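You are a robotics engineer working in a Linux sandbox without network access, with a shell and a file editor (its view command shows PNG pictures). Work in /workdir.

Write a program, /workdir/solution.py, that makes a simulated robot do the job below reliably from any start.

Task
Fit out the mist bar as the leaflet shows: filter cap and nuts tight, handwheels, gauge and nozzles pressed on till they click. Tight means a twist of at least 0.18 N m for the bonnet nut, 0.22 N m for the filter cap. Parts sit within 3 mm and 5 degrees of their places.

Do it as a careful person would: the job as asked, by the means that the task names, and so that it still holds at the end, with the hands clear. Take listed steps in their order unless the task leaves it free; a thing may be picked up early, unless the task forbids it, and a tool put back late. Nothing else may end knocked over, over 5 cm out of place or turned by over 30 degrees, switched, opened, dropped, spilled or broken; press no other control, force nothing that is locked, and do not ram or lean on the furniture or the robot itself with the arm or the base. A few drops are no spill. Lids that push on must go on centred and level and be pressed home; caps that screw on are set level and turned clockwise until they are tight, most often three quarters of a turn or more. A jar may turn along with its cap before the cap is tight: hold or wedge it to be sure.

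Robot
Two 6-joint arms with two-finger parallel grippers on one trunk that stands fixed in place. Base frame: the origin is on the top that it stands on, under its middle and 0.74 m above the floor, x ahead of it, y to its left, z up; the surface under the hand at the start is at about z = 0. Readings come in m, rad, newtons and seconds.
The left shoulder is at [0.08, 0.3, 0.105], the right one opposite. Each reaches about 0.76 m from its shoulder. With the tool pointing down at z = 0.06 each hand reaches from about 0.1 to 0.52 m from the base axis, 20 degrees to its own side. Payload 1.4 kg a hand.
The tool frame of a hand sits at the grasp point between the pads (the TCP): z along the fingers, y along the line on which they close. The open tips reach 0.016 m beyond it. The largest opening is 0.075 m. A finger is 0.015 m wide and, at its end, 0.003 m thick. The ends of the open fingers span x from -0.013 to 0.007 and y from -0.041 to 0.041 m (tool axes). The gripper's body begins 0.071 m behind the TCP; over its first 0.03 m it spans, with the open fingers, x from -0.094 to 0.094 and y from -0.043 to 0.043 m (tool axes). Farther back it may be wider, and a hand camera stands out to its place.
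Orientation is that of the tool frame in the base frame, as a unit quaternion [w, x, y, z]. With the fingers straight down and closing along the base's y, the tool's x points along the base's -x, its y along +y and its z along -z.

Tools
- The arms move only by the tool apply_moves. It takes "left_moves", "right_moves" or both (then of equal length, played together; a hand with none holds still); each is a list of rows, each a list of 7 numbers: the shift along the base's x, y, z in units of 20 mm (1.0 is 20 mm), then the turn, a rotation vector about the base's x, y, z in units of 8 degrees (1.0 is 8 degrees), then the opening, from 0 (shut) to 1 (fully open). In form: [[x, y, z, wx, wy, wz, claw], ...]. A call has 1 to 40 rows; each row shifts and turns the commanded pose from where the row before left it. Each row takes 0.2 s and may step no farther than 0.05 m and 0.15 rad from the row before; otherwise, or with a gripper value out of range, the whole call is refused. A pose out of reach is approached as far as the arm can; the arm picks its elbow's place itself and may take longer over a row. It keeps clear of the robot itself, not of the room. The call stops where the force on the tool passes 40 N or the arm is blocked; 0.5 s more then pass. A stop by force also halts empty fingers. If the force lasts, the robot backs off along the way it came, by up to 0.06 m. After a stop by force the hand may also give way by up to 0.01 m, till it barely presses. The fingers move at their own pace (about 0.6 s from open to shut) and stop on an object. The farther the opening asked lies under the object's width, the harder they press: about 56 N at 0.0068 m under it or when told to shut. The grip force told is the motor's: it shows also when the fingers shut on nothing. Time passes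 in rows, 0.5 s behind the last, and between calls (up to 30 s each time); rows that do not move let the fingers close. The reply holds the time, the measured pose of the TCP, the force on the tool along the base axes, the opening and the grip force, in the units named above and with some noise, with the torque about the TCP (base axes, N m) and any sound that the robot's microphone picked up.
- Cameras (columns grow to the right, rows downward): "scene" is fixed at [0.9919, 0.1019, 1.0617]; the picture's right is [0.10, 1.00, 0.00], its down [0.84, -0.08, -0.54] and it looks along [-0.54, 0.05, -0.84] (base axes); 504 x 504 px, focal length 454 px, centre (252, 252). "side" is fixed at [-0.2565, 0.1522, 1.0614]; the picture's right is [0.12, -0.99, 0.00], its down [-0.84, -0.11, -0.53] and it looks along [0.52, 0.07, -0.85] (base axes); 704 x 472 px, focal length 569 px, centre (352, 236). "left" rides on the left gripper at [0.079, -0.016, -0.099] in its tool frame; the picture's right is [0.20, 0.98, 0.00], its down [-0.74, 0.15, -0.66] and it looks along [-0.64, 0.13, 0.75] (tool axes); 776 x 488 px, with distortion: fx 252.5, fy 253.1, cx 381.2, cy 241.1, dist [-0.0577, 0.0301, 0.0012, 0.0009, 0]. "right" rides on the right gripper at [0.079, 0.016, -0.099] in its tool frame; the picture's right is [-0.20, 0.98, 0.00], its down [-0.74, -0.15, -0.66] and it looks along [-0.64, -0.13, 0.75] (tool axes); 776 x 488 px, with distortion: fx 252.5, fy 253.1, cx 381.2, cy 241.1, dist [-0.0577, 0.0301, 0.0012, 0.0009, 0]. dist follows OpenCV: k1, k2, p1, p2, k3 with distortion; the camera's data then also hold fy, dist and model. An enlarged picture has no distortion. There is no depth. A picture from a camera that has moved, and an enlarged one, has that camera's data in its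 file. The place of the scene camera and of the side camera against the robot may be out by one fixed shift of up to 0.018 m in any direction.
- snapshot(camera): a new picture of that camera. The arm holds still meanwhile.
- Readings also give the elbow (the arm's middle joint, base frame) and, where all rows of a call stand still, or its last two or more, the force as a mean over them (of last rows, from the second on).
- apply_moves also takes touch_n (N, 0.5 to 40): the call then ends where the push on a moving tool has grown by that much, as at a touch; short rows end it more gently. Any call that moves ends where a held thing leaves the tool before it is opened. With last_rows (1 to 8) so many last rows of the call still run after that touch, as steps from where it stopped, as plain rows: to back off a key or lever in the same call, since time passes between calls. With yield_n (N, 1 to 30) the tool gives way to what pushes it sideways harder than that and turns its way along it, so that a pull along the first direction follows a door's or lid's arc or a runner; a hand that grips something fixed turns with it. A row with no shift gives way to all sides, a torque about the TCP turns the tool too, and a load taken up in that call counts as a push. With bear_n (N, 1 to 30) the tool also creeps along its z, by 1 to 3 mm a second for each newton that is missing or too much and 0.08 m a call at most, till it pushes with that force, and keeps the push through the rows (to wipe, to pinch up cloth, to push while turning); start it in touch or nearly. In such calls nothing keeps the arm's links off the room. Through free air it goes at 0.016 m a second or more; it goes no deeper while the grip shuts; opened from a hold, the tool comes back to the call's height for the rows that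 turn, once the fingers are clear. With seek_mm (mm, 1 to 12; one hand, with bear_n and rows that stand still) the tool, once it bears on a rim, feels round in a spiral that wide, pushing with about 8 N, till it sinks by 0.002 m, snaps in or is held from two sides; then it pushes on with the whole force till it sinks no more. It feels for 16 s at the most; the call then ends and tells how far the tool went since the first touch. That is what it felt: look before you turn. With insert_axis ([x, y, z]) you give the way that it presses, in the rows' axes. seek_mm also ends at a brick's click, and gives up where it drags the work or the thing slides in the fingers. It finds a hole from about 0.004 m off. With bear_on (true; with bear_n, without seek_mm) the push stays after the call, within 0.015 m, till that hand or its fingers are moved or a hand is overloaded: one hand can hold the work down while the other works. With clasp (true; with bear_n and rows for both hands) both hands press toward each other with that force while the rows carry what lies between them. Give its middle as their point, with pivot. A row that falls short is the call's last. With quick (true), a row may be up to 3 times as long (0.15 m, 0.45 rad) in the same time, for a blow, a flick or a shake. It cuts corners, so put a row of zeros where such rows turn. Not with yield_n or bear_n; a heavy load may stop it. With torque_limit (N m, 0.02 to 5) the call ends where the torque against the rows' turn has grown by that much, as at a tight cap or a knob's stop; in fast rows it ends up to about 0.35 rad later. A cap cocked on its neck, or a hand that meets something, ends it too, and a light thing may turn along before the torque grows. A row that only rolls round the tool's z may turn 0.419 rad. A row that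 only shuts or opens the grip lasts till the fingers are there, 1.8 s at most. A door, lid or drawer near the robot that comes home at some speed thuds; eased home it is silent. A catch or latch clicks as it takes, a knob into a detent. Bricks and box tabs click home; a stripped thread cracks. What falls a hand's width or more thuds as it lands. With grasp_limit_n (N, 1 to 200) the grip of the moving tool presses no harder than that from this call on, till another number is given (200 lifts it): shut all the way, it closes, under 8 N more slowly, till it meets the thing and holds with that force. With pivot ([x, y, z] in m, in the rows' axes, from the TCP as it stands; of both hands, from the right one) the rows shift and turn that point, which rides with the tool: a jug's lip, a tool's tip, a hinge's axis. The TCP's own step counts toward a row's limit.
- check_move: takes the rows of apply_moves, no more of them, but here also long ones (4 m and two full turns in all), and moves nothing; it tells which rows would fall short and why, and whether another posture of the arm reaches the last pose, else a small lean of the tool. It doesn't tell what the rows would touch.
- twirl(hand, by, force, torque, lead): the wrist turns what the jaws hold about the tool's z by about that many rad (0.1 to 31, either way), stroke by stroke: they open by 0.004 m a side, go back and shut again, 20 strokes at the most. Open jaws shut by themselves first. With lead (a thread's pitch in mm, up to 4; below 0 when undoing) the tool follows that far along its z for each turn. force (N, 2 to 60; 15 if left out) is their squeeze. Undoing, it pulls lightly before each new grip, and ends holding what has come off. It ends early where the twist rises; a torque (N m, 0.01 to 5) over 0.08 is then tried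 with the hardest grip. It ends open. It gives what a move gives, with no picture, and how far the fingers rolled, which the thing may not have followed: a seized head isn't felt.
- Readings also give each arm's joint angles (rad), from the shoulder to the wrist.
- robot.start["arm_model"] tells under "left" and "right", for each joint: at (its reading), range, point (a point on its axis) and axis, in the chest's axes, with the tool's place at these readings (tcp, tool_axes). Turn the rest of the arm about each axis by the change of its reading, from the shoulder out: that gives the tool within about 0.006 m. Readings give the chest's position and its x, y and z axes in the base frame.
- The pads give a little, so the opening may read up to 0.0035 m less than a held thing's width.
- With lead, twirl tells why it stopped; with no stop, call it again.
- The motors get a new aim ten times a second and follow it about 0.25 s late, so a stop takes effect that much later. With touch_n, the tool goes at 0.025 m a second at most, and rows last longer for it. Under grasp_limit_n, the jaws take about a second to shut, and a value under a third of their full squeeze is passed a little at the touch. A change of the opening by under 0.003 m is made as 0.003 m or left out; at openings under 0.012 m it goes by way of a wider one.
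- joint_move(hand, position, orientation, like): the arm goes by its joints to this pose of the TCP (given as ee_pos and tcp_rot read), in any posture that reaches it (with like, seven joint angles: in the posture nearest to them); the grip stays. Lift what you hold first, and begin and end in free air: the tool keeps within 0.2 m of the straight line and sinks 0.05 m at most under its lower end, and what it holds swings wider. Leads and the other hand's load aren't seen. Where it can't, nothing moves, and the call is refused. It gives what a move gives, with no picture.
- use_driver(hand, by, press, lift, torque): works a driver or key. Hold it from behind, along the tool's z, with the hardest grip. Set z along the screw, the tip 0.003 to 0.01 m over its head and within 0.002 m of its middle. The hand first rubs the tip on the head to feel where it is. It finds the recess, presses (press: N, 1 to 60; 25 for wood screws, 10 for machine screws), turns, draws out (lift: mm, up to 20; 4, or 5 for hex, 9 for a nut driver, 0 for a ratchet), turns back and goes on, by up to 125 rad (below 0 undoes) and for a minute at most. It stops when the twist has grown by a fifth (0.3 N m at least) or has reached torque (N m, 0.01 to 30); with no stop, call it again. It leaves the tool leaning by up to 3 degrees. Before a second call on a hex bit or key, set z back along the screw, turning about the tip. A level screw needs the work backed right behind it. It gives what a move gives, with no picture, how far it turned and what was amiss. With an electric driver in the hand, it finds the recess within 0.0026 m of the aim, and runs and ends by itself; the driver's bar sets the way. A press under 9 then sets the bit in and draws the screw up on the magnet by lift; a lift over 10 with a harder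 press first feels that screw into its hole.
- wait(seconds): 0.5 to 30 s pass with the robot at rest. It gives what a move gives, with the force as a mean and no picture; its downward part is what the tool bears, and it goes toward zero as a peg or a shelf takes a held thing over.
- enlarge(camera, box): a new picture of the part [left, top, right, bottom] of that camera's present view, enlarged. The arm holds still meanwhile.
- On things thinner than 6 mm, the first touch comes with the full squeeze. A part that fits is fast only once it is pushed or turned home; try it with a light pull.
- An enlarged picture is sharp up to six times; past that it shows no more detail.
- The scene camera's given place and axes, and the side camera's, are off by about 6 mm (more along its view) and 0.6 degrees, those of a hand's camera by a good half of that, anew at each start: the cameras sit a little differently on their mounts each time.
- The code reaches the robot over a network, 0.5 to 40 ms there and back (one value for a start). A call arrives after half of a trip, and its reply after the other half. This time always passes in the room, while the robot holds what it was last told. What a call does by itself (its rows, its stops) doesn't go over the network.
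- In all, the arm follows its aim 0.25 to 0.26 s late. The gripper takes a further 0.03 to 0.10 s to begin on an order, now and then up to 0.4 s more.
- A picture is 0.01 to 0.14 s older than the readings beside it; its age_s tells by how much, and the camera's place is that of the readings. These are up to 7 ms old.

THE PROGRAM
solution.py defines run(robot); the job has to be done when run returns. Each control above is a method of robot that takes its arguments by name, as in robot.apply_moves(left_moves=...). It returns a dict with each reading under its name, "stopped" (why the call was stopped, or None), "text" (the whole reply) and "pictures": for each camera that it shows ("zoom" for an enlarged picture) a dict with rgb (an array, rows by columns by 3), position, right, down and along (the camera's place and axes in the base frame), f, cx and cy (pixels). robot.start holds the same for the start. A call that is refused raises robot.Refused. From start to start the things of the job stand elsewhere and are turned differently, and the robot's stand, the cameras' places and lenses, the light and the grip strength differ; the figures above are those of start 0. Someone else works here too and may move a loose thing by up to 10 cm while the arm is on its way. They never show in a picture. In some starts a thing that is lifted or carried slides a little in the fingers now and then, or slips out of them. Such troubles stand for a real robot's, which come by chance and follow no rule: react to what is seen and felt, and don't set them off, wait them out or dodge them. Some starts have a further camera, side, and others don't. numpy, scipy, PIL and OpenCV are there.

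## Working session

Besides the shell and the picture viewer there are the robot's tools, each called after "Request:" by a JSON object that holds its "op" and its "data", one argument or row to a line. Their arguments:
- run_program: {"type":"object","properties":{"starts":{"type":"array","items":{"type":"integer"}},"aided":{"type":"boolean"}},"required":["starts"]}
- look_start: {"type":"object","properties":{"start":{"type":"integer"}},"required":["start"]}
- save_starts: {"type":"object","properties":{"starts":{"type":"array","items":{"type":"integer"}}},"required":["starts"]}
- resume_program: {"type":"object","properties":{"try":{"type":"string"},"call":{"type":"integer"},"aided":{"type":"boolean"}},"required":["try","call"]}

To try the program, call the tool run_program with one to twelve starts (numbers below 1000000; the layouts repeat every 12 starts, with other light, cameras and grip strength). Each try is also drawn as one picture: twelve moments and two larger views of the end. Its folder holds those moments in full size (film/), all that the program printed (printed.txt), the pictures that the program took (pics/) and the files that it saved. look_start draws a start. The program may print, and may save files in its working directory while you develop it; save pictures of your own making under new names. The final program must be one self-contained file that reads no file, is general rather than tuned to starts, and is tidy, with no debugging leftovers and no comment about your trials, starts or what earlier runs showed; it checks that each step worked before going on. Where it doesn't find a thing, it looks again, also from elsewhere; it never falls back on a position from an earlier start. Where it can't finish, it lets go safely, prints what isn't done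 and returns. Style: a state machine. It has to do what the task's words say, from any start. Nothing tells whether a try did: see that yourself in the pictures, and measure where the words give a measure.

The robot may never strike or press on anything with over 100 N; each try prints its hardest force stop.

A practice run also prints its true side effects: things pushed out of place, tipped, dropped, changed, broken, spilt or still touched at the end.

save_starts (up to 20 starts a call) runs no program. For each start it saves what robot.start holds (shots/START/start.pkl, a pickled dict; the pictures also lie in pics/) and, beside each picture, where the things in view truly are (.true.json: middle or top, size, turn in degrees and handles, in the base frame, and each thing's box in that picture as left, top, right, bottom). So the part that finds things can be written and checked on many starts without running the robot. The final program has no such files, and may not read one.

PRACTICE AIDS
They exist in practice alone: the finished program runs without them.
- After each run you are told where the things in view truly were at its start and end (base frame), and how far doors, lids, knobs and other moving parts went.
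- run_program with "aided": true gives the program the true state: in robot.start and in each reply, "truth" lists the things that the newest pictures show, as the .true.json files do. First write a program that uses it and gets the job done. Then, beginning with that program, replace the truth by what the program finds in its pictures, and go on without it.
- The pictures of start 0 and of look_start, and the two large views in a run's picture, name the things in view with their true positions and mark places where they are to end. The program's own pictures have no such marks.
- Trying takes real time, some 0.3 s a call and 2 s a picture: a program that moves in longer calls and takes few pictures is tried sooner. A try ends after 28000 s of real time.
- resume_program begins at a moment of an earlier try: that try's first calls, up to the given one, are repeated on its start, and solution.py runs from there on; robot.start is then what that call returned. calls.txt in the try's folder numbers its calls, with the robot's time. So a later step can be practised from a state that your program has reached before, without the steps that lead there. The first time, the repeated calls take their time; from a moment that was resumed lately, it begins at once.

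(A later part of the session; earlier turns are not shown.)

View /workdir/runs/057_start84/film.png

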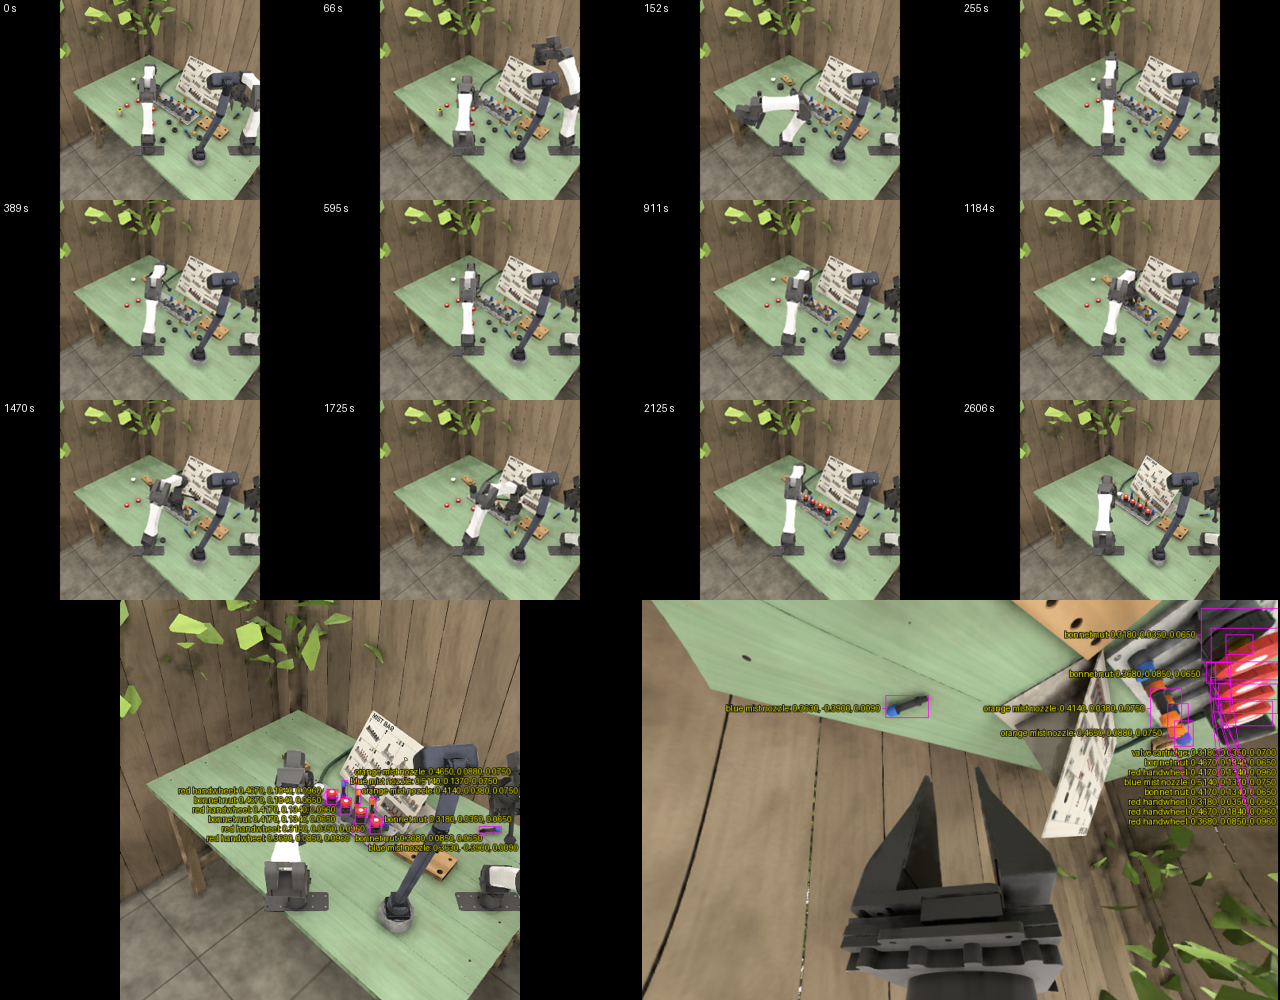

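```bash
cd /workdir && cat src/k_survey.py src/l_job.py | head -420
```

```text
# ---------------------------------------------------------------- looking round

MARKS = np.array([(x, y, 40) for x, y in VALVES_AT + [FILTER_AT, GAUGE_AT] + [at for at, _ in NOZZLES_AT]]) * MM


class Survey:
    """Looks round: finds the bar, calibrates the arms on it and finds the loose things."""

    def __init__(self, scene):
        self.scene, self.chance = scene, np.random.default_rng(1)

    def find_bar(self):
        scene = self.scene
        for swing in (0, 0.5, -0.5, 1.0, -1.0):
            for arm in scene.arms:
                arm.follow((PARKED + [swing, 0, 0, 0, 0, 0], FAST), rest=3)
            if scene.spot_bar([scene.look(arm) for arm in scene.arms]):
                return True
        return False

    def bar_outlooks(self, room, count, near):
        """Postures that show the bar, from near or from wherever, and differ from one another as much as can be."""
        marks, joints = carry(self.scene.bar, MARKS), room.outlooks(self.chance, 2500)
        views = [room.camera_view(q) for q in joints]
        worth = np.array([(past_fingers(view, marks) * sight_of(view, marks) ** (1 if near else 0.15)).sum() for view in views])
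        joints = joints[np.argsort(-worth)[:max(count, min((8 if near else 60) * count, (worth > 0.6 * worth.max()).sum()))]]
        chosen = [joints[0]]
        while len(chosen) < min(count, len(joints)):
            apart = np.linalg.norm((joints[:, None] - chosen) * [1, 1, 1, 1.5, 1.5, 0.7], axis=-1).min(1)
            chosen.append(joints[np.argmax(apart)])
        ordered = [chosen.pop(0)]
        while chosen:
            ordered.append(chosen.pop(np.argmin([norm(q - ordered[-1]) for q in chosen])))
        return ordered

    def look_at_bar(self, arm):
        """A picture of the bar, enlarged if that is far."""
        return self.scene.look(arm, carry(self.scene.bar, MARKS), 0.06)

    def calibrate(self):
        """Learns each arm's errors from its fingers and from views of the bar."""
        scene, finger_views, bar_views = self.scene, [], []
        arms = sorted(scene.arms, key=lambda arm: norm(shoulder(arm.side) - scene.bar[:3, 3]))
        for arm in arms:
            for joints in self.bar_outlooks(Room(scene, arm), 7, arm is arms[0]):
                if Room(scene, arm).travel(joints, rest=4):
                    bar_views.append(self.look_at_bar(arm))
                    if sum(view.arm is arm for view in finger_views) < 3:
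                        finger_views.append(scene.look(arm, carry(arm.pose, [(0, -0.04, 0.01), (0, 0.04, 0.01), (0, 0, -0.04)]), 0.015))
                        scene.see_fingers(finger_views[-1])
                    scene.see_bar(bar_views[-1])
            Room(scene, arm).travel(PARKED)
        scene.calibration.loosen()
        for view in finger_views:
            scene.see_fingers(view)
        sound = [view.arm for view in bar_views if scene.see_bar(view)]
        note('bar views', [arm.side[0] for arm in sound], 'of', len(bar_views))  #D
        scene.spot_leaflet(bar_views)
        for groups in ((FIXTURES,), (FIXTURES, PARTS)):
            for view in bar_views:
                scene.see_bar(view)
                scene.notice(view, groups)
        return sound.count(arms[0]) >= 3

    def complete(self):
        """Tells whether all things are known, with those that are fitted."""
        scene = self.scene
        known = [thing.kind for thing in scene.loose if thing.sightings] + [thing.kind for thing in scene.fitted]
        return all(known.count(kind) >= kind.count for kind in FIXTURES + PARTS)

    def wanted(self):
        """The places of the table, and how much each is still worth a look."""
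        cells = carry(self.scene.bar, CELLS)
        out = np.min([np.linalg.norm(cells - shoulder(side), axis=1) for side in SIDES], 0)
        return cells, self.scene.unseen * (out < 0.86)

    def glance(self, arm):
        """Takes in what a hand sees from where it is: the whole picture, then enlarged what that shows poorly."""
        scene = self.scene
        first = wide = scene.look(arm)
        marks = carry(scene.bar, MARKS)
        if past_fingers(wide, marks).mean() > 0.5 and norm(marks.mean(0) - wide.pose[:3, 3]) > 0.45:
            first = self.look_at_bar(arm)
        scene.see_bar(first)
        wide.pose, wide.waver = first.pose, first.waver
        scene.notice(wide)
        cells, _ = self.wanted()
        pixels = wide.project(cells)[0] / [wide.width, wide.height]
        for _ in range(3):
            worth = self.wanted()[1] * wide.open_cells * (sight_of(wide, cells, 2.6) - sight_of(wide, cells))
            index = np.flatnonzero(worth > 0.02)
            gains = (np.abs(pixels[index, None] - pixels[index]).max(-1) < 0.16) @ worth[index]
            if not len(index) or gains.max() < 10:
                break
            view = scene.look(arm, cells[index[np.argmax(gains)]], closest=2.6)
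            view.pose, view.waver = first.pose, first.waver
            scene.notice(view)

    def look_further(self, places=None):
        """Looks at some places, or else at what hasn't been seen well. Tells whether there was a way to do so."""
        scene, options = self.scene, []
        cells, worth = self.wanted() if places is None else (places, np.ones(len(places)))
        for arm in scene.arms:
            room = Room(scene, arm)
            for joints in room.outlooks(self.chance) if not arm.held else ():
                view = room.camera_view(joints)
                options.append(((past_fingers(view, cells) * sight_of(view, cells)) @ worth / (4 + np.abs(joints - arm.joints).max()), arm, joints))
        for _, arm, joints in sorted(options, key=lambda option: -option[0])[:12]:
            if Room(scene, arm).travel(joints, rest=3):
                self.glance(arm)
                for place in () if places is None else places:
                    view = scene.look(arm, place, 0.1)
                    scene.see_bar(view)
                    scene.notice(view)
                return True
        return False


# ---------------------------------------------------------------- the job

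SQUEEZE = {SCREEN: 25, RING: 25}
FIRMEST = {"lay": 12, "screw": 4, "press": 32}
PITCH, STROKE, FREE_TURN, TIGHT = 2 * MM, 30 * DEG, 990 * DEG, 0.38


class Job:
    """The state machine. Each state does one thing, checks it, and returns the state to go on with."""

    def __init__(self, robot):
        self.robot, self.scene = robot, Scene(robot)
        self.survey, self.chance = Survey(self.scene), np.random.default_rng(2)
        self.todo, self.undone, self.tries = [list(step) for step in STEPS], [], collections.Counter()
        self.move, self.seat, self.tool, self.unchecked = None, None, None, []
        self.slip, self.placed, self.felt = np.eye(4), False, False
        self.level, self.turned, self.ahead, self.sweep, self.twists = 0.0, 0.0, 0.0, 0.0, []

    def run(self):
        state = self.look_round
        while state:
            try:
                state = state()
            except self.robot.Refused:
                state = self.choose if self.may("refusal", 4) else self.finish if state != self.finish else None

    def may(self, what, most, within=None):
        """Counts a try at something for the present seat, or within one move, and tells whether it is still allowed."""
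        self.tries[within or self.seat, what] += 1
        return self.tries[within or self.seat, what] <= most

    # ------------------------------------------------------------ what to do next

    def look_round(self):
        if not (self.survey.find_bar() and self.survey.calibrate()):
            return self.look_round if self.may("survey", 1) else self.finish
        for count in range(12):
            if count >= 4 and self.survey.complete():
                break
            self.survey.look_further()
        note('known', count, [(k.name, len(self.scene.all_of(k))) for k in FIXTURES + PARTS if len(self.scene.all_of(k)) != k.count])  #D
        self.scene.floor, self.unchecked = 0, [thing for thing in self.scene.loose if thing.kind in PARTS]
        return self.choose

    def choose(self):
        scene = self.scene
        if any(arm.held for arm in scene.arms):
            return self.set_aside
        if self.unchecked:
            return self.rescue
        self.todo = [step for step in self.todo if step]
        if not self.todo:
            return self.finish
        self.seat = max(self.todo[0], key=lambda seat: min(norm((scene.bar @ seat.pose)[:3, 3] - shoulder(side)) for side in SIDES))
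        self.move = plan_move(scene, self.seat, self.chance) or plan_clearing(scene, self.seat.kind, self.chance)
        if self.move is None:
            note('no move for', self.seat.kind.name, [t.middle * 1e3 for t in scene.all_of(self.seat.kind)])  #D
            return self.search
        m = self.move  #D
        note('MOVE', m.thing.kind.name, m.thing.middle * 1e3, m.arm.side, 'tilt', m.pick.grasps.tilt[m.grasp] / DEG, 'h', m.pick.grasps.pinch[m.grasp] * 1e3, 'skew', m.pick.skew / DEG, 'cost', m.cost, 'seat' if m.seat else 'table', (m.seat or m.put).pose[:3, 3] * 1e3)  #D
        return self.approach if self.may("move", 12) else self.give_up

    def rescue(self):
        """Before anything is fitted, moves a part away from where it would later be hemmed in."""
        thing = self.unchecked[-1]
        self.move = plan_rescue(self.scene, thing, self.chance) if thing in self.scene.loose and self.may("rescue", 6, thing) else None
        if self.move:
            m = self.move  #D
            note('MOVE', m.thing.kind.name, m.thing.middle * 1e3, m.arm.side, 'tilt', m.pick.grasps.tilt[m.grasp] / DEG, 'skew', m.pick.skew / DEG, 'cost', m.cost, 'RESCUE', m.put.pose[:3, 3] * 1e3)  #D
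            return self.approach
        self.unchecked.pop()
        return self.choose

    def search(self):
        """Looks for a part that is missing, or more closely at those for which there is no grasp."""
        scene, kind = self.scene, self.seat.kind
        if not self.may("search", 16):
            return self.give_up
        count, known = self.tries[self.seat, "search"], scene.all_of(kind)
        if count > 3:
            scene.astray.add(kind)
        if count % 6 == 0:
            scene.unseen = np.maximum(scene.unseen, 0.6)
        self.survey.look_further(np.array([known[count // 2 % len(known)].middle]) if known and count % 2 else None)
        return self.choose

    def give_up(self):
        """Leaves out the present seat, and what would have to go on top of it."""
        left = [seat for step in self.todo for seat in step if norm(seat.pose[:2, 3] - self.seat.pose[:2, 3]) < MM]
        note('GIVE UP', [seat.kind.name for seat in left])  #D
        self.undone += left
        self.todo = [[seat for seat in step if seat not in left] for step in self.todo]
        return self.choose

    def finish(self):
        if self.move and self.move.arm.held:
            self.leave()
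        for arm in self.scene.arms:
            self.park(arm)
        left = self.undone + [seat for step in self.todo for seat in step]
        print("Not done: " + ", ".join(seat.kind.name for seat in left) if left else "All parts are fitted.")

    def park(self, arm):
        return np.abs(arm.joints - PARKED).max() < 0.15 or Room(self.scene, arm).travel(PARKED)

    def hover(self, arm, tool, then=None):
        """Takes the tool to a pose by a free way, if it may then go straight on to another."""
        joints, inside = arm.solve(tool)
        onward = [] if then is None else [(arm.line_to(then, tool), SLOW)]
        return inside > 0 and Room(self.scene, arm).travel(joints, onward, rest=3)

    # ------------------------------------------------------------ picking up

    def approach(self):
        move = self.move
        arm, self.tool = move.arm, move.pick.tool(move.grasp)
        self.park(self.scene.other(arm))
        arm.anchor()
        if Room(self.scene, arm).clear(arm.joints[None], hand_balls(arm.side, move.pick.opening))[0][0] > 4 * MM or self.park(arm):
            arm.grip(move.pick.opening)
        if self.hover(arm, arm.raised(self.tool, RISE), self.tool):
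            return self.aim
        note('NO WAY')  #D
        arm.failures.append((self.tool, 8))
        self.tries[self.seat, "move"] -= 0.75
        return self.choose

    def aim(self):
        """Measures the part and its neighbours from above it, and checks that the grasp is still a good one."""
        scene, move = self.scene, self.move
        arm, thing, planned = move.arm, move.thing, move.pick.tool(move.grasp)
        for count in range(4):
            view = scene.look(arm, thing.middle, 0.075)
            scene.see_bar(view)
            found = scene.find_again(view, thing)
            shot(view, 'pick', [thing])  #D
            if not found:
                arm.failures.append((planned, 2))
                return self.look_back
            if count == 0:
                scene.notice(view, sure=thing)
            wanted = levelled(thing.pose) @ inverse(move.pick.pose) @ planned
            note('seen', (wanted - planned)[:3, 3] * 1e3, 'slip', (view.slip @ wanted - wanted)[:3, 3] * 1e3, 'arm off', step_between(arm.raised(view.slip @ wanted, RISE), arm.pose) * 1e3)  #D
            if norm(step_between(planned, wanted) * [1, 1, 1, 0.2, 0.2, 0.2]) > 0.03 or not move.pick.allows(scene, thing, wanted, move.grasp):
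                return self.choose
            self.slip, wanted = view.slip, view.slip @ wanted
            self.tool, off = arm.unswung(wanted, (0, 0, 0.009)), norm((arm.raised(wanted, RISE) - arm.pose)[:2, 3])
            if off < 6 * MM and (self.tool is not wanted or count == 3):
                if Room(scene, arm).permits((arm.line_to(self.tool), SLOW)):
                    return self.reach_ring if thing.kind is RING else self.reach
                break
            if not (self.hover(arm, arm.raised(wanted, RISE)) if off > 0.01 else arm.go(arm.raised(wanted, RISE), rest=3)):
                break
        arm.failures.append((planned, 8))
        return self.choose

    def look_back(self):
        """Looks round for a part that isn't where it was."""
        scene, arm, thing = self.scene, self.move.arm, self.move.thing
        note('NOT THERE')  #D
        thing.blur, thing.sightings, thing.absences = 0.01, 0, thing.absences + 1
        scene.notice(scene.look(arm))
        if thing in scene.loose and thing.absences > 2:
            scene.loose.remove(thing)
        scene.miss(thing.middle)
        self.survey.look_further(np.array([thing.middle]))
        return self.choose

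    def reach(self):
        """Brings the open fingers down round the part, the last bit by feel. A hand that is rolled over a lying part
        comes to stand on its lower finger, and gets further down as the fingers narrow."""
        move = self.move
        arm, lying, width = move.arm, move.thing.lying, move.pick.grasps.width[move.grasp]
        goal = carry(self.tool, TIP) - (4 if move.pick.grasps.endwise else 1.5 * lying) * MM * UP
        if arm.solve(self.tool)[0][2] < STRETCHED and not lying:
            there = arm.creep(TIP, goal)
        else:
            above, near = arm.raised(self.tool, 0.8 * RISE), arm.raised(self.tool, arm.doubt_in_height(self.tool))
            arm.follow((arm.line_to(above), 0.012), (arm.line_to(near, above), 0.008))
            note('near', (carry(arm.pose, TIP) - goal) * 1e3, 'for', (near - self.tool)[2, 3] * 1e3)  #D
            high = np.inf
            for _ in range(4):
                if high < 0.01 and lying and abs(self.tool[2, 1]) > 0.15:
                    arm.grip(max((arm.opening + width) / 2, width + 6 * MM))
                arm.nudge(TIP, goal, 1.2 * MM)
                arm.dip(TIP, carry(arm.pose, TIP)[2] - goal[2])
                high = carry(arm.pose, TIP)[2] - goal[2]
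                note('stage', (carry(arm.pose, TIP) - goal) * 1e3, arm.gap * 1e3, arm.read * 1e3)  #D
                if high < 3.5 * MM:
                    break
            there = high < 8 * MM
        note('down', (carry(arm.pose, TIP) - goal) * 1e3, step_between(self.tool, arm.pose)[3:] / DEG)  #D
        return self.grasp if there else self.missed

    def reach_ring(self):
        """Brings one fingertip down inside the ring and one outside it, till they stand on what it lies on."""
        scene, move = self.scene, self.move
        arm, ring = move.arm, move.thing
        for aside in np.array([0.6, -0.4, 1.6]) * MM:
            arm.go(arm.raised(self.tool, 0.019 if move.pick.skew else 0.0095), 0.01, rest=3)
            before, view = carry(self.slip, ring.middle), scene.look(arm, ring.middle, 0.045, slip=self.slip)
            scene.find_again(view, ring)
            self.slip, middle = view.slip, carry(view.slip, ring.middle)
            self.tool = shifted(self.tool, middle - before)
            out = unit((carry(self.tool, CORNER) - middle) * [1, 1, 0])
            ground = carry(self.tool, CORNER) + aside * out
            arm.nudge(CORNER, ground + 4.5 * MM * UP, 0.4 * MM)
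            arm.dip(CORNER, carry(arm.pose, CORNER)[2] - ground[2] + 3 * MM)
            note('ring tip', (carry(arm.pose, CORNER) - ground) @ np.c_[out, np.cross(UP, out), UP] * 1e3, 'moved', (middle - before) * 1e3)  #D
            if carry(arm.pose, CORNER)[2] < ground[2] + 3.3 * MM:
                return self.grasp
        return self.missed

    def grasp(self):
        """Shuts the fingers, lifts the part and checks that it has come along."""
        scene, move = self.scene, self.move
        arm, thing, grasps, tool = move.arm, move.thing, move.pick.grasps, move.arm.pose
        arm.grip(0, grasp_limit_n=30 if grasps.endwise else SQUEEZE.get(thing.kind, 55))
        width = grasps.width[move.grasp]
        note('gap', arm.gap * 1e3, 'width', width * 1e3, 'force', arm.reply[arm.side + '_grasp_force'], step_between(tool, arm.pose) * 1e3)  #D
        if not -min(4 * MM, 0.4 * width) < arm.gap + 1.2 * MM - width < min(4 * MM, 0.4 * width) + 0.025 * abs(move.pick.skew):
            return self.missed
        planned, pinch = grasps.in_tool[move.grasp], grasps.pinch[move.grasp] * UP
        seen = planned if move.pick.skew else inverse(tool) @ self.slip @ levelled(thing.pose)
        place = carry(seen, pinch) * [1, 0, 1] + carry(planned, pinch) * [0, 1, 0]
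        swing = turn_onto(unit(planned[:3, 2] * [1, 0, 1]), unit(seen[:3, 2] * [1, 0, 1]))
        thing.in_tool = frame(swing @ planned[:3, :3], place) @ frame(None, -pinch)
        thing.planned, thing.width, arm.held = planned, min(arm.gap, width), thing
        scene.loose.remove(thing)
        arm.go(arm.raised(arm.pose, RISE), 0.012, free=False)
        if self.sight() or self.holds():
            return self.bring
        arm.held = None
        scene.loose.append(thing)
        return self.missed

    def holds(self):
        arm = self.move.arm
        return arm.gap > min(0.6 * arm.held.width, 6 * MM)

    def missed(self):
        move = self.move
        note('MISSED')  #D
        move.arm.failures.append((self.tool, 3))
        move.arm.grip(move.pick.opening)
        move.arm.go(move.arm.raised(move.arm.pose, max((self.tool - move.arm.pose)[2, 3] + RISE, 0)), 0.012, free=False)
        found = self.scene.find_again(self.scene.look(move.arm, move.thing.middle, 0.075, slip=self.slip), move.thing)
        if not found:
            self.scene.astray.add(move.thing.kind)
        return self.choose if found else self.look_back

    def lost(self):
        """Looks for a part that has left the fingers."""
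        scene, arm, thing = self.scene, self.move.arm, self.move.thing
        note('LOST', arm.gap * 1e3)  #D
        places = np.array([thing.middle, arm.pose[:3, 3]]) * [1, 1, 0]
        arm.held = None
        arm.follow(free=False, rest=0)
        scene.astray.add(thing.kind)
        for place in np.linspace(*places, 4):
            scene.miss(place, 0.16)
        self.survey.look_further(places[1:])
        self.survey.look_further()
        return self.choose

    # ------------------------------------------------------------ carrying

    def goal(self):
        """The pose in which the held part is to end, as the arm's own readings have it."""
        move = self.move
        return shifted(self.slip @ self.scene.bar @ move.seat.pose, move.parallax) if move.seat else move.put.pose

    def foot(self):
        """Where the held part's foot is against its goal, and how its axis leans."""
        part = inverse(self.goal()) @ self.move.arm.pose @ self.move.thing.in_tool
        return np.r_[part[:3, 3], part[:2, 2]]

    def tool_for(self, height, like=None):
        """The pose of the tool, near another, that holds the part in line over its goal with its foot so much higher."""
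        goal, in_tool = shifted(self.goal(), height * UP), self.move.thing.in_tool
        part = (self.move.arm.pose if like is None else like) @ in_tool
        return frame(turn_onto(part[:3, 2], goal[:3, 2]) @ part[:3, :3], goal[:3, 3]) @ inverse(in_tool)

    def sight(self, seat=None):
        """Measures the held part, and the post of a seat, in one picture. Tells whether the part is there."""
        scene, move = self.scene, self.move
        points = carry(move.arm.pose @ move.thing.in_tool, move.thing.kind.skin.points)
        if seat:
            points = np.r_[points, [carry(self.goal(), (min(seat.entry - 0.035, 0.03) - seat.home) * UP)]]
        view = scene.look(move.arm, points, 0.014, slip=self.slip)
        seen = self.holds() and scene.see_held(view, max(abs(move.pick.skew) / 2, (15 if move.thing.kind is RING else 2) * DEG))
        if seat and scene.see_seat(view, seat):
            self.slip, self.placed = view.slip, True
        note('sight', self.foot() * 1e3 if seat else '', truth_of(self))  #D
        return seen

    def slid(self):
        """Tells whether the part sits so differently in the fingers that the way to put it has to be chosen anew."""
        thing = self.move.thing
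        return norm(carry(thing.in_tool, thing.kind.middle) - carry(thing.planned, thing.kind.middle)) > 4 * MM or (
```

```bash
cd /workdir && cat src/k_survey.py src/l_job.py | tail -n +421
```

```text
            angle_between(thing.in_tool[:3, 2], thing.planned[:3, 2]) > 6 * DEG)

    def bring(self):
        """Carries the part to above its goal."""
        scene, move = self.scene, self.move
        arm, seat = move.arm, move.seat
        if self.slid():
            return self.rethink
        self.slip, self.placed, move.parallax = np.eye(4), False, np.zeros(3)
        lift = (move.put.pose - self.goal())[2, 3] + move.put.rise - 3 * MM
        there = self.hover(arm, self.tool_for(lift, move.put.tool(move.grasp)))
        if not self.holds():
            return self.lost
        if not there:
            return self.baulk
        if not seat:
            return self.put_down
        view = scene.look(arm)
        scene.see_bar(view)
        self.slip = view.slip
        note('bar', 'slip', (self.goal() - scene.bar @ seat.pose)[:3, 3] * 1e3)  #D
        return self.align

    def baulk(self):
        """Counts it against the way in which the hand stands at the goal that the part couldn't be put there."""
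        note('BAULK')  #D
        self.move.arm.failures.append((self.move.put.tool(self.move.grasp), 5))
        return self.rethink

    def rethink(self):
        """Chooses anew how the hand is to stand at the goal, for the part as it now sits in the fingers."""
        move = self.move
        arm, seat, thing, room = move.arm, move.seat, move.thing, Room(self.scene, move.arm, slack=0.5)
        bearable = move.put.best[move.grasp] + (24 if thing.kind is RING else 8)
        if seat and norm(self.foot()[:2]) < 0.03 and self.foot()[2] < seat.over - seat.home + 8 * MM:
            arm.go(shifted(arm.pose, (seat.over - seat.home + 0.012 - self.foot()[2]) * UP), 0.01, free=False)
        move.put = seat_station(room, seat) if seat else Station(room, thing.kind, move.put.pose, 0.01)
        move.grasp, thing.planned = 0, thing.in_tool
        note('rethink: cost', move.put.best[0], bearable)  #D
        return self.bring if move.put.best[0] < bearable and self.may("rethink", 4, move) else self.set_aside

    def set_aside(self):
        """Chooses a place on the table for a held part that can't go to its goal."""
        scene, move = self.scene, self.move
        arm, thing = move.arm, move.thing
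        note('SET ASIDE')  #D
        as_held = frame((arm.pose @ thing.in_tool)[:3, :3])
        as_held[2, 3] = MM - carry(as_held, thing.kind.skin.points)[:, 2].min()
        thing.pose = arm.pose @ thing.in_tool
        for rests in (thing.kind.rests, [as_held]) * self.may("set aside", 3, move):
            stations = [Station(Room(scene, arm), thing.kind, pose, 0.01) for pose, _ in free_places(scene, thing, rests, self.chance, 30)]
            if any(np.isfinite(station.best[0]) for station in stations):
                move.put = min(stations, key=lambda station: station.best[0])
                move.seat, move.grasp, thing.planned = None, 0, thing.in_tool
                self.tries[move, "rethink"] = 2
                return self.bring
        return self.leave

    def leave(self):
        """Lowers a part for which there is no good place down to whatever is under it, and lets it go."""
        arm, thing = self.move.arm, self.move.thing
        note('LEAVE')  #D
        room, path = Room(self.scene, arm), arm.line_to(shifted(arm.pose, -arm.pose[2, 3] * UP))
        free = np.minimum(np.minimum(*room.clear(path, room.tool_balls())), arm.inside(path)) > 0
        arm.follow((np.r_[[arm.joints], path[np.cumprod(free) > 0]], SLOW), free=False)
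        thing.pose, self.slip = arm.pose @ thing.in_tool, np.eye(4)
        on_neck = thing.kind is RING and self.move.seat and norm(self.foot()[:2]) < 0.02
        self.let_go()
        return self.inspect_ring if on_neck else self.loosen

    def put_down(self):
        """Sets the part on the table."""
        scene, move = self.scene, self.move
        arm, thing = move.arm, move.thing
        self.sight()
        if not self.holds():
            return self.lost
        if self.slid():
            return self.rethink
        arm.go(self.tool_for(2 * MM + arm.doubt_in_height(self.tool_for(0))), 0.006, rest=3)
        arm.dip(thing.in_tool[:3, 3], (arm.pose @ thing.in_tool - self.goal())[2, 3] + 9 * MM)
        note('put down', (arm.pose @ thing.in_tool - self.goal())[:3, 3] * 1e3)  #D
        thing.pose = shifted(levelled(move.put.pose), (arm.pose @ thing.in_tool - self.goal())[:3, 3] * [1, 1, 0])
        thing.blur, thing.level = 3 * MM, thing.middle[2]
        scene.loose.append(thing)
        self.let_go()
        if scene.find_again(scene.look(arm, thing.middle, 0.075), thing):
            return self.choose
        scene.astray.add(thing.kind)
        return self.look_back

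    def let_go(self):
        arm = self.move.arm
        arm.follow(free=False, rest=0)
        arm.grip(max(self.move.put.opening, 0.011))
        arm.held = None
        arm.go(shifted(arm.pose, self.move.put.rise * UP), 0.012, free=False)

    # ------------------------------------------------------------ fitting

    def align(self):
        """Brings the part's foot over the mouth of its seat."""
        move = self.move
        arm, seat, mouth = move.arm, move.seat, move.seat.entry - move.seat.home
        for _ in range(6):
            seen = self.sight(seat)
            if not self.holds():
                return self.lost
            if self.slid():
                return self.rethink
            if not seen and not self.may("part unseen", 2, move):
                return self.baulk
            foot = self.foot()
            off, lean, height = norm(foot[:2]), norm(foot[3:]), foot[2] - mouth
            if seen and off < 3.5 * MM and lean < 2 * DEG and 2 * MM < height < 9 * MM:
                break
            level = mouth + 5 * MM if off < 3.5 * MM or seat.over == seat.entry else max(foot[2], mouth + 5 * MM)
            arm.go(arm.unswung(self.tool_for(level), move.thing.in_tool[:3, 3]), 0.008, rest=3)
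        else:
            if not self.may("out of line", 1, move) or off > 6 * MM:
                return self.baulk
        if not self.placed and self.may("seat unseen", 4):
            return self.baulk
        return self.lay_ring if seat.kind is RING else self.enter

    def enter(self):
        """Aims the foot finely and lowers it into the mouth."""
        move = self.move
        arm, seat, foot = move.arm, move.seat, move.thing.in_tool[:3, 3]
        mouth, misses = seat.entry - seat.home, self.tries[move, "miss"]
        aside = 1.5 * MM * (misses > 1) * rot_z(2.4 * misses)[0]
        arm.nudge(foot, carry(self.goal(), (mouth - MM) * UP + aside), 0.5 * MM)
        note('nudged', self.foot() * 1e3)  #D
        arm.dip(foot, self.foot()[2] - mouth + 5.5 * MM)
        note('dipped', self.foot() * 1e3, 'depth', (mouth - self.foot()[2]) * 1e3)  #D
        if self.foot()[2] > mouth - 2.6 * MM:
            arm.go(shifted(arm.pose, -2.5 * MM * UP), 0.004, free=False, push=pushing(carry(arm.pose, foot), 4))
            note('pushed', self.foot() * 1e3, 'depth', (mouth - self.foot()[2]) * 1e3)  #D
        return self.push_home if self.foot()[2] < mouth - 2.6 * MM and norm(self.foot()[:2]) < 5 * MM else self.back_off

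    def back_off(self):
        """Lifts a part that has missed the mouth. As its foot stood on the rim, what it seemed to be higher or lower
        than that tells by how much the camera misjudges its distance."""
        move = self.move
        arm, seat, mouth = move.arm, move.seat, move.seat.entry - move.seat.home
        if self.sight(seat) and abs(self.foot()[2] - mouth) < 4.5 * MM:
            line = unit(carry(arm.pose, move.thing.in_tool[:3, 3]) - (arm.pose @ arm.camera_in_tool())[:3, 3])
            move.parallax += line * (self.foot()[2] - mouth + 0.5 * MM) / min(line[2], -0.6)
            note('parallax', move.parallax * 1e3, self.foot() * 1e3)  #D
        arm.go(shifted(arm.pose, (mouth + 7 * MM - self.foot()[2]) * UP), 0.006, free=False)
        return self.align if self.may("miss", 4, move) else self.baulk

    def lay_ring(self):
        """Hooks the ring's far side over the neck, draws it up against that and lets it slide down."""
        move = self.move
        arm, seat = move.arm, move.seat
        mouth, centre = seat.entry - seat.home, move.thing.in_tool[:3, 3]
        far = unit((carry(arm.pose, centre) - carry(arm.pose, CORNER)) * [1, 1, 0])
        level = self.tool_for(mouth + 9 * MM)
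        pivot = carry(level, CORNER)
        arm.go(frame(rot_vec(np.cross(UP, far) * 7 * DEG), pivot + far * MM) @ shifted(level, -pivot), 0.008, rest=3)
        arm.nudge(centre, carry(self.goal(), mouth * UP) + far * MM, 0.4 * MM)
        note('ring over', self.foot() * 1e3, 'far', far @ self.goal()[:3, :3], truth_of(self))  #D
        arm.dip(CORNER, carry(arm.pose, CORNER)[2] - self.goal()[2, 3] - mouth + MM)
        note('ring down', self.foot() * 1e3, 'tip', (carry(arm.pose, CORNER)[2] - self.goal()[2, 3] - mouth) * 1e3)  #D
        arm.nudge(centre, carry(self.goal(), self.foot()[2] * UP) - 1.5 * MM * far, 0.4 * MM)
        self.let_go()
        return self.inspect_ring

    def inspect_ring(self):
        """Looks whether the ring has slid down the neck."""
        self.move.thing.pose = self.scene.bar @ self.move.seat.pose
        seen, part = self.see_let_go()
        if not seen or norm(part[:2, 3]) > 4 * MM:
            return self.loosen
        if part[2, 3] < 7 * MM and norm(part[:2, 2]) < 9 * DEG:
            return self.accept
        return self.press_ring if norm(part[:2, 2]) > 4 * DEG and self.may("press", 3, self.move) else self.loosen

    def press_ring(self):
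        """With a fingertip, presses the side of a cocked ring that has stayed on the rim down past it."""
        scene, move = self.scene, self.move
        arm, ring, station = move.arm, move.thing, seat_station(Room(scene, move.arm), move.seat)
        high = unit(-ring.pose[:3, 2] * [1, 1, 0])
        along = ((station.tools @ np.r_[CORNER, 1])[..., :3] - station.pose[:3, 3]) @ high / RING_MIDDLE
        costs = station.costs + 40 * np.abs(1 - along)
        tool = shifted(station.tools[np.unravel_index(np.argmin(costs), costs.shape)], MM * high)
        arm.grip(0, grasp_limit_n=10)
        if not np.isfinite(costs).any() or not self.hover(arm, shifted(self.slip @ tool, 0.025 * UP)):
            return self.loosen
        self.see_let_go()
        arm.go(shifted(self.slip @ tool, 9 * MM * UP), 0.008, rest=3)
        goal = carry(self.slip @ tool, CORNER) - 0.01 * UP
        arm.nudge(CORNER, goal + 0.01 * UP, 0.5 * MM)
        arm.dip(CORNER, carry(arm.pose, CORNER)[2] - goal[2])
        note('ring pressed', (carry(arm.pose, CORNER) - goal) * 1e3)  #D
        if carry(arm.pose, CORNER)[2] > goal[2] + 3 * MM:
            arm.go(shifted(arm.pose, -4 * MM * UP), 0.004, free=False, push=pushing(goal, 4))
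            note('ring pressed', (carry(arm.pose, CORNER) - goal) * 1e3)  #D
            arm.follow(free=False, rest=0)
        arm.go(shifted(self.slip @ tool, 0.03 * UP), 0.012, free=False)
        return self.inspect_ring

    def push_home(self):
        """Takes the part down its seat, and pushes harder while it sticks."""
        arm, seat, force, lowest = self.move.arm, self.move.seat, 0, np.inf
        self.slip = shifted(self.slip, self.goal()[:3, :2] @ self.foot()[:2])
        arm.heard = ""
        for _ in range(30):
            height = self.foot()[2]
            step = 3 * MM if force else np.clip(height - 2 * MM, 4 * MM, 0.012)
            played = arm.go(self.tool_for(height - step), 0.005, free=False, push=pushing(self.goal()[:3, 3], force))
            note('F', force, self.foot() * 1e3, arm.exerted()[:3], arm.heard)  #D
            force, lowest = force + 4 * (height - self.foot()[2] < 0.4 * step), min(lowest, self.foot()[2])
            astray = not played or self.foot()[2] < -0.01 or norm(self.foot()[:2]) > 7 * MM
            if "snap" in arm.heard or astray or force > FIRMEST[seat.fixing]:
                break
        leeway = (2 + self.tries[seat, "retake"] if seat.fixing == "lay" else 10) * MM
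        self.felt = "snap" in arm.heard or seat.fixing != "press" and not astray and lowest < leeway
        if not self.felt:
            arm.follow(free=False)
            if self.sight(seat) and (norm(self.foot()[:2]) > 4 * MM or self.foot()[2] > (seat.entry - seat.home) / 2):
                return self.back_off
        return self.start_thread if seat.fixing == "screw" else self.release

    def start_thread(self):
        """Finds how far the hand can turn about the seat's axis."""
        self.level, self.turned, self.twists = self.foot()[2], 0.0, []
        room, axis = Room(self.scene, self.move.arm), frame(None, self.goal()[:3, 3])
        tools = axis @ frames(turns(2, np.outer([-1, 1], SPINS[1:23])), np.zeros(3)) @ inverse(axis) @ self.tool_for(0)
        self.ahead, behind = SPINS[np.cumprod(tool_costs(room, tools, self.move.put.opening, self.level) < 9, 1).sum(1)]
        self.sweep = max(self.ahead + behind, 20 * DEG)
        note('thread', self.level * 1e3, 'ahead', self.ahead / DEG, 'sweep', self.sweep / DEG)  #D
        return self.screw

    def turn(self, angle, pace, **options):
        """Turns the tool clockwise about the seat's axis, at the height that the thread gives. Returns how far it went."""
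        arm, axis, before = self.move.arm, frame(None, self.goal()[:3, 3]), self.move.arm.pose
        tool = self.tool_for(max(self.level - PITCH * self.turned / (2 * math.pi), 0))
        angles = np.linspace(0, -angle, 2 + int(abs(angle) / (2 * DEG)))
        arm.follow((solve_joints(arm.side, axis @ frames(turns(2, angles), np.zeros(3)) @ inverse(axis) @ tool)[0], pace), **options)
        went = angle - wrap(angle + step_between(before, arm.pose)[5])
        self.ahead -= went
        return went

    def twist(self, angle):
        """Turns the gripped part, and returns by how much the twist then exceeds that of the free thread."""
        arm = self.move.arm
        went = self.turn(angle, 0.04, free=False, push=pushing(self.goal()[:3, 3], 3))
        self.turned += went
        self.twists.append(arm.wrench[5])
        note('twist', angle / DEG, 'went', went / DEG, 'sum', self.turned / DEG, self.foot() * 1e3, 'read', arm.wrench[5], arm.heard, truth_of(self))  #D
        return arm.wrench[5] - (np.median(self.twists[:-1]) if len(self.twists) > 3 else 0.05)

    def wind_back(self, angle):
        """Takes a new grip on the part, further back."""
        arm = self.move.arm
        arm.follow(free=False, rest=0)
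        arm.grip(self.move.put.opening)
        self.turn(-min(angle, max(self.sweep - self.ahead, 0)), FAST)
        arm.grip(0, grasp_limit_n=55)

    def screw(self):
        """One short stroke, clockwise."""
        if self.ahead < 15 * DEG:
            self.wind_back(self.sweep)
        if not self.holds() or self.turned > 12 * math.pi or not self.may("stroke", 400):
            self.felt = False
            return self.release
        return self.tighten if self.twist(min(self.ahead, STROKE / 2 if self.turned > FREE_TURN else STROKE)) > 0.2 else self.screw

    def tighten(self):
        """Turns on with a fresh grip, in small steps, till the part is surely tight."""
        self.wind_back(max(45 * DEG - self.ahead, 0))
        self.felt = self.holds() and any(self.twist(step * DEG) > TIGHT for step in (8, 9, 11, 14))
        return self.release if self.felt else self.screw

    def release(self):
        move = self.move
        move.thing.pose = shifted(self.scene.bar @ move.seat.pose, max(self.foot()[2], 0) * UP * (not self.felt))
        self.let_go()
        return self.inspect

    def see_let_go(self):
        """Measures the part that has been let go on its seat. Tells whether it is there, and its pose against its home."""
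        scene, seat, thing = self.scene, self.move.seat, self.move.thing
        view = scene.look(self.move.arm, carry(self.goal(), [(0, 0, thing.kind.height), (0, 0, 0.02 - seat.home)]), 0.03, slip=self.slip)
        scene.loose.append(thing)
        if scene.see_seat(view, seat):
            self.slip = view.slip
        scene.loose.remove(thing)
        seen = scene.see_fitted(view, thing)
        part = inverse(scene.bar @ seat.pose) @ thing.pose
        note('INSPECT', thing.kind.name, 'felt', self.felt, 'seen', seen, part[:3, 3] * 1e3, part[:2, 2] / DEG, truth_of(self))  #D
        return seen, part

    def inspect(self):
        """Looks whether the part sits at its home."""
        seat, (seen, part) = self.move.seat, self.see_let_go()
        in_line = norm(part[:2, 3]) < 4 * MM and norm(part[:2, 2]) < 9 * DEG
        self.felt |= seat.fixing == "lay" and seen and part[2, 3] < 1.5 * MM
        high = part[2, 3] > (8 if seat.kind is SCREEN else 3) * MM
        doubted = seen and (high or not in_line) and seat.fixing != "press" and self.may("doubt", 2)
        return self.accept if self.felt and not doubted else self.retake if in_line else self.loosen

    def accept(self):
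        seat, thing = self.move.seat, self.move.thing
        note('FITTED', thing.kind.name)  #D
        thing.pose = seat.pose
        self.scene.fitted.append(thing)
        self.todo[0].remove(seat)
        return self.choose

    def retake(self):
        """Takes hold again of a part that stands on its seat but isn't home."""
        move = self.move
        arm, thing = move.arm, move.thing
        if not self.may("retake", 4):
            self.scene.loose.append(thing)
            return self.give_up
        thing.in_tool = thing.planned
        arm.go(self.tool_for(max(thing.pose[2, 3] - move.seat.home, 0)), 0.008, rest=3)
        arm.grip(0, grasp_limit_n=SQUEEZE.get(thing.kind, 55))
        arm.held = thing
        return self.push_home if self.holds() else self.lost

    def loosen(self):
        """Counts a part that has missed its seat among the loose things again."""
        scene, thing = self.scene, self.move.thing
        note('LOOSEN')  #D
        thing.level = thing.middle[2]
        scene.loose.append(thing)
        scene.astray.add(thing.kind)
        return self.choose if scene.find_again(scene.look(self.move.arm, thing.middle, 0.075, slip=self.slip), thing) else self.look_back


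def run(robot):
    Job(robot).run()
```

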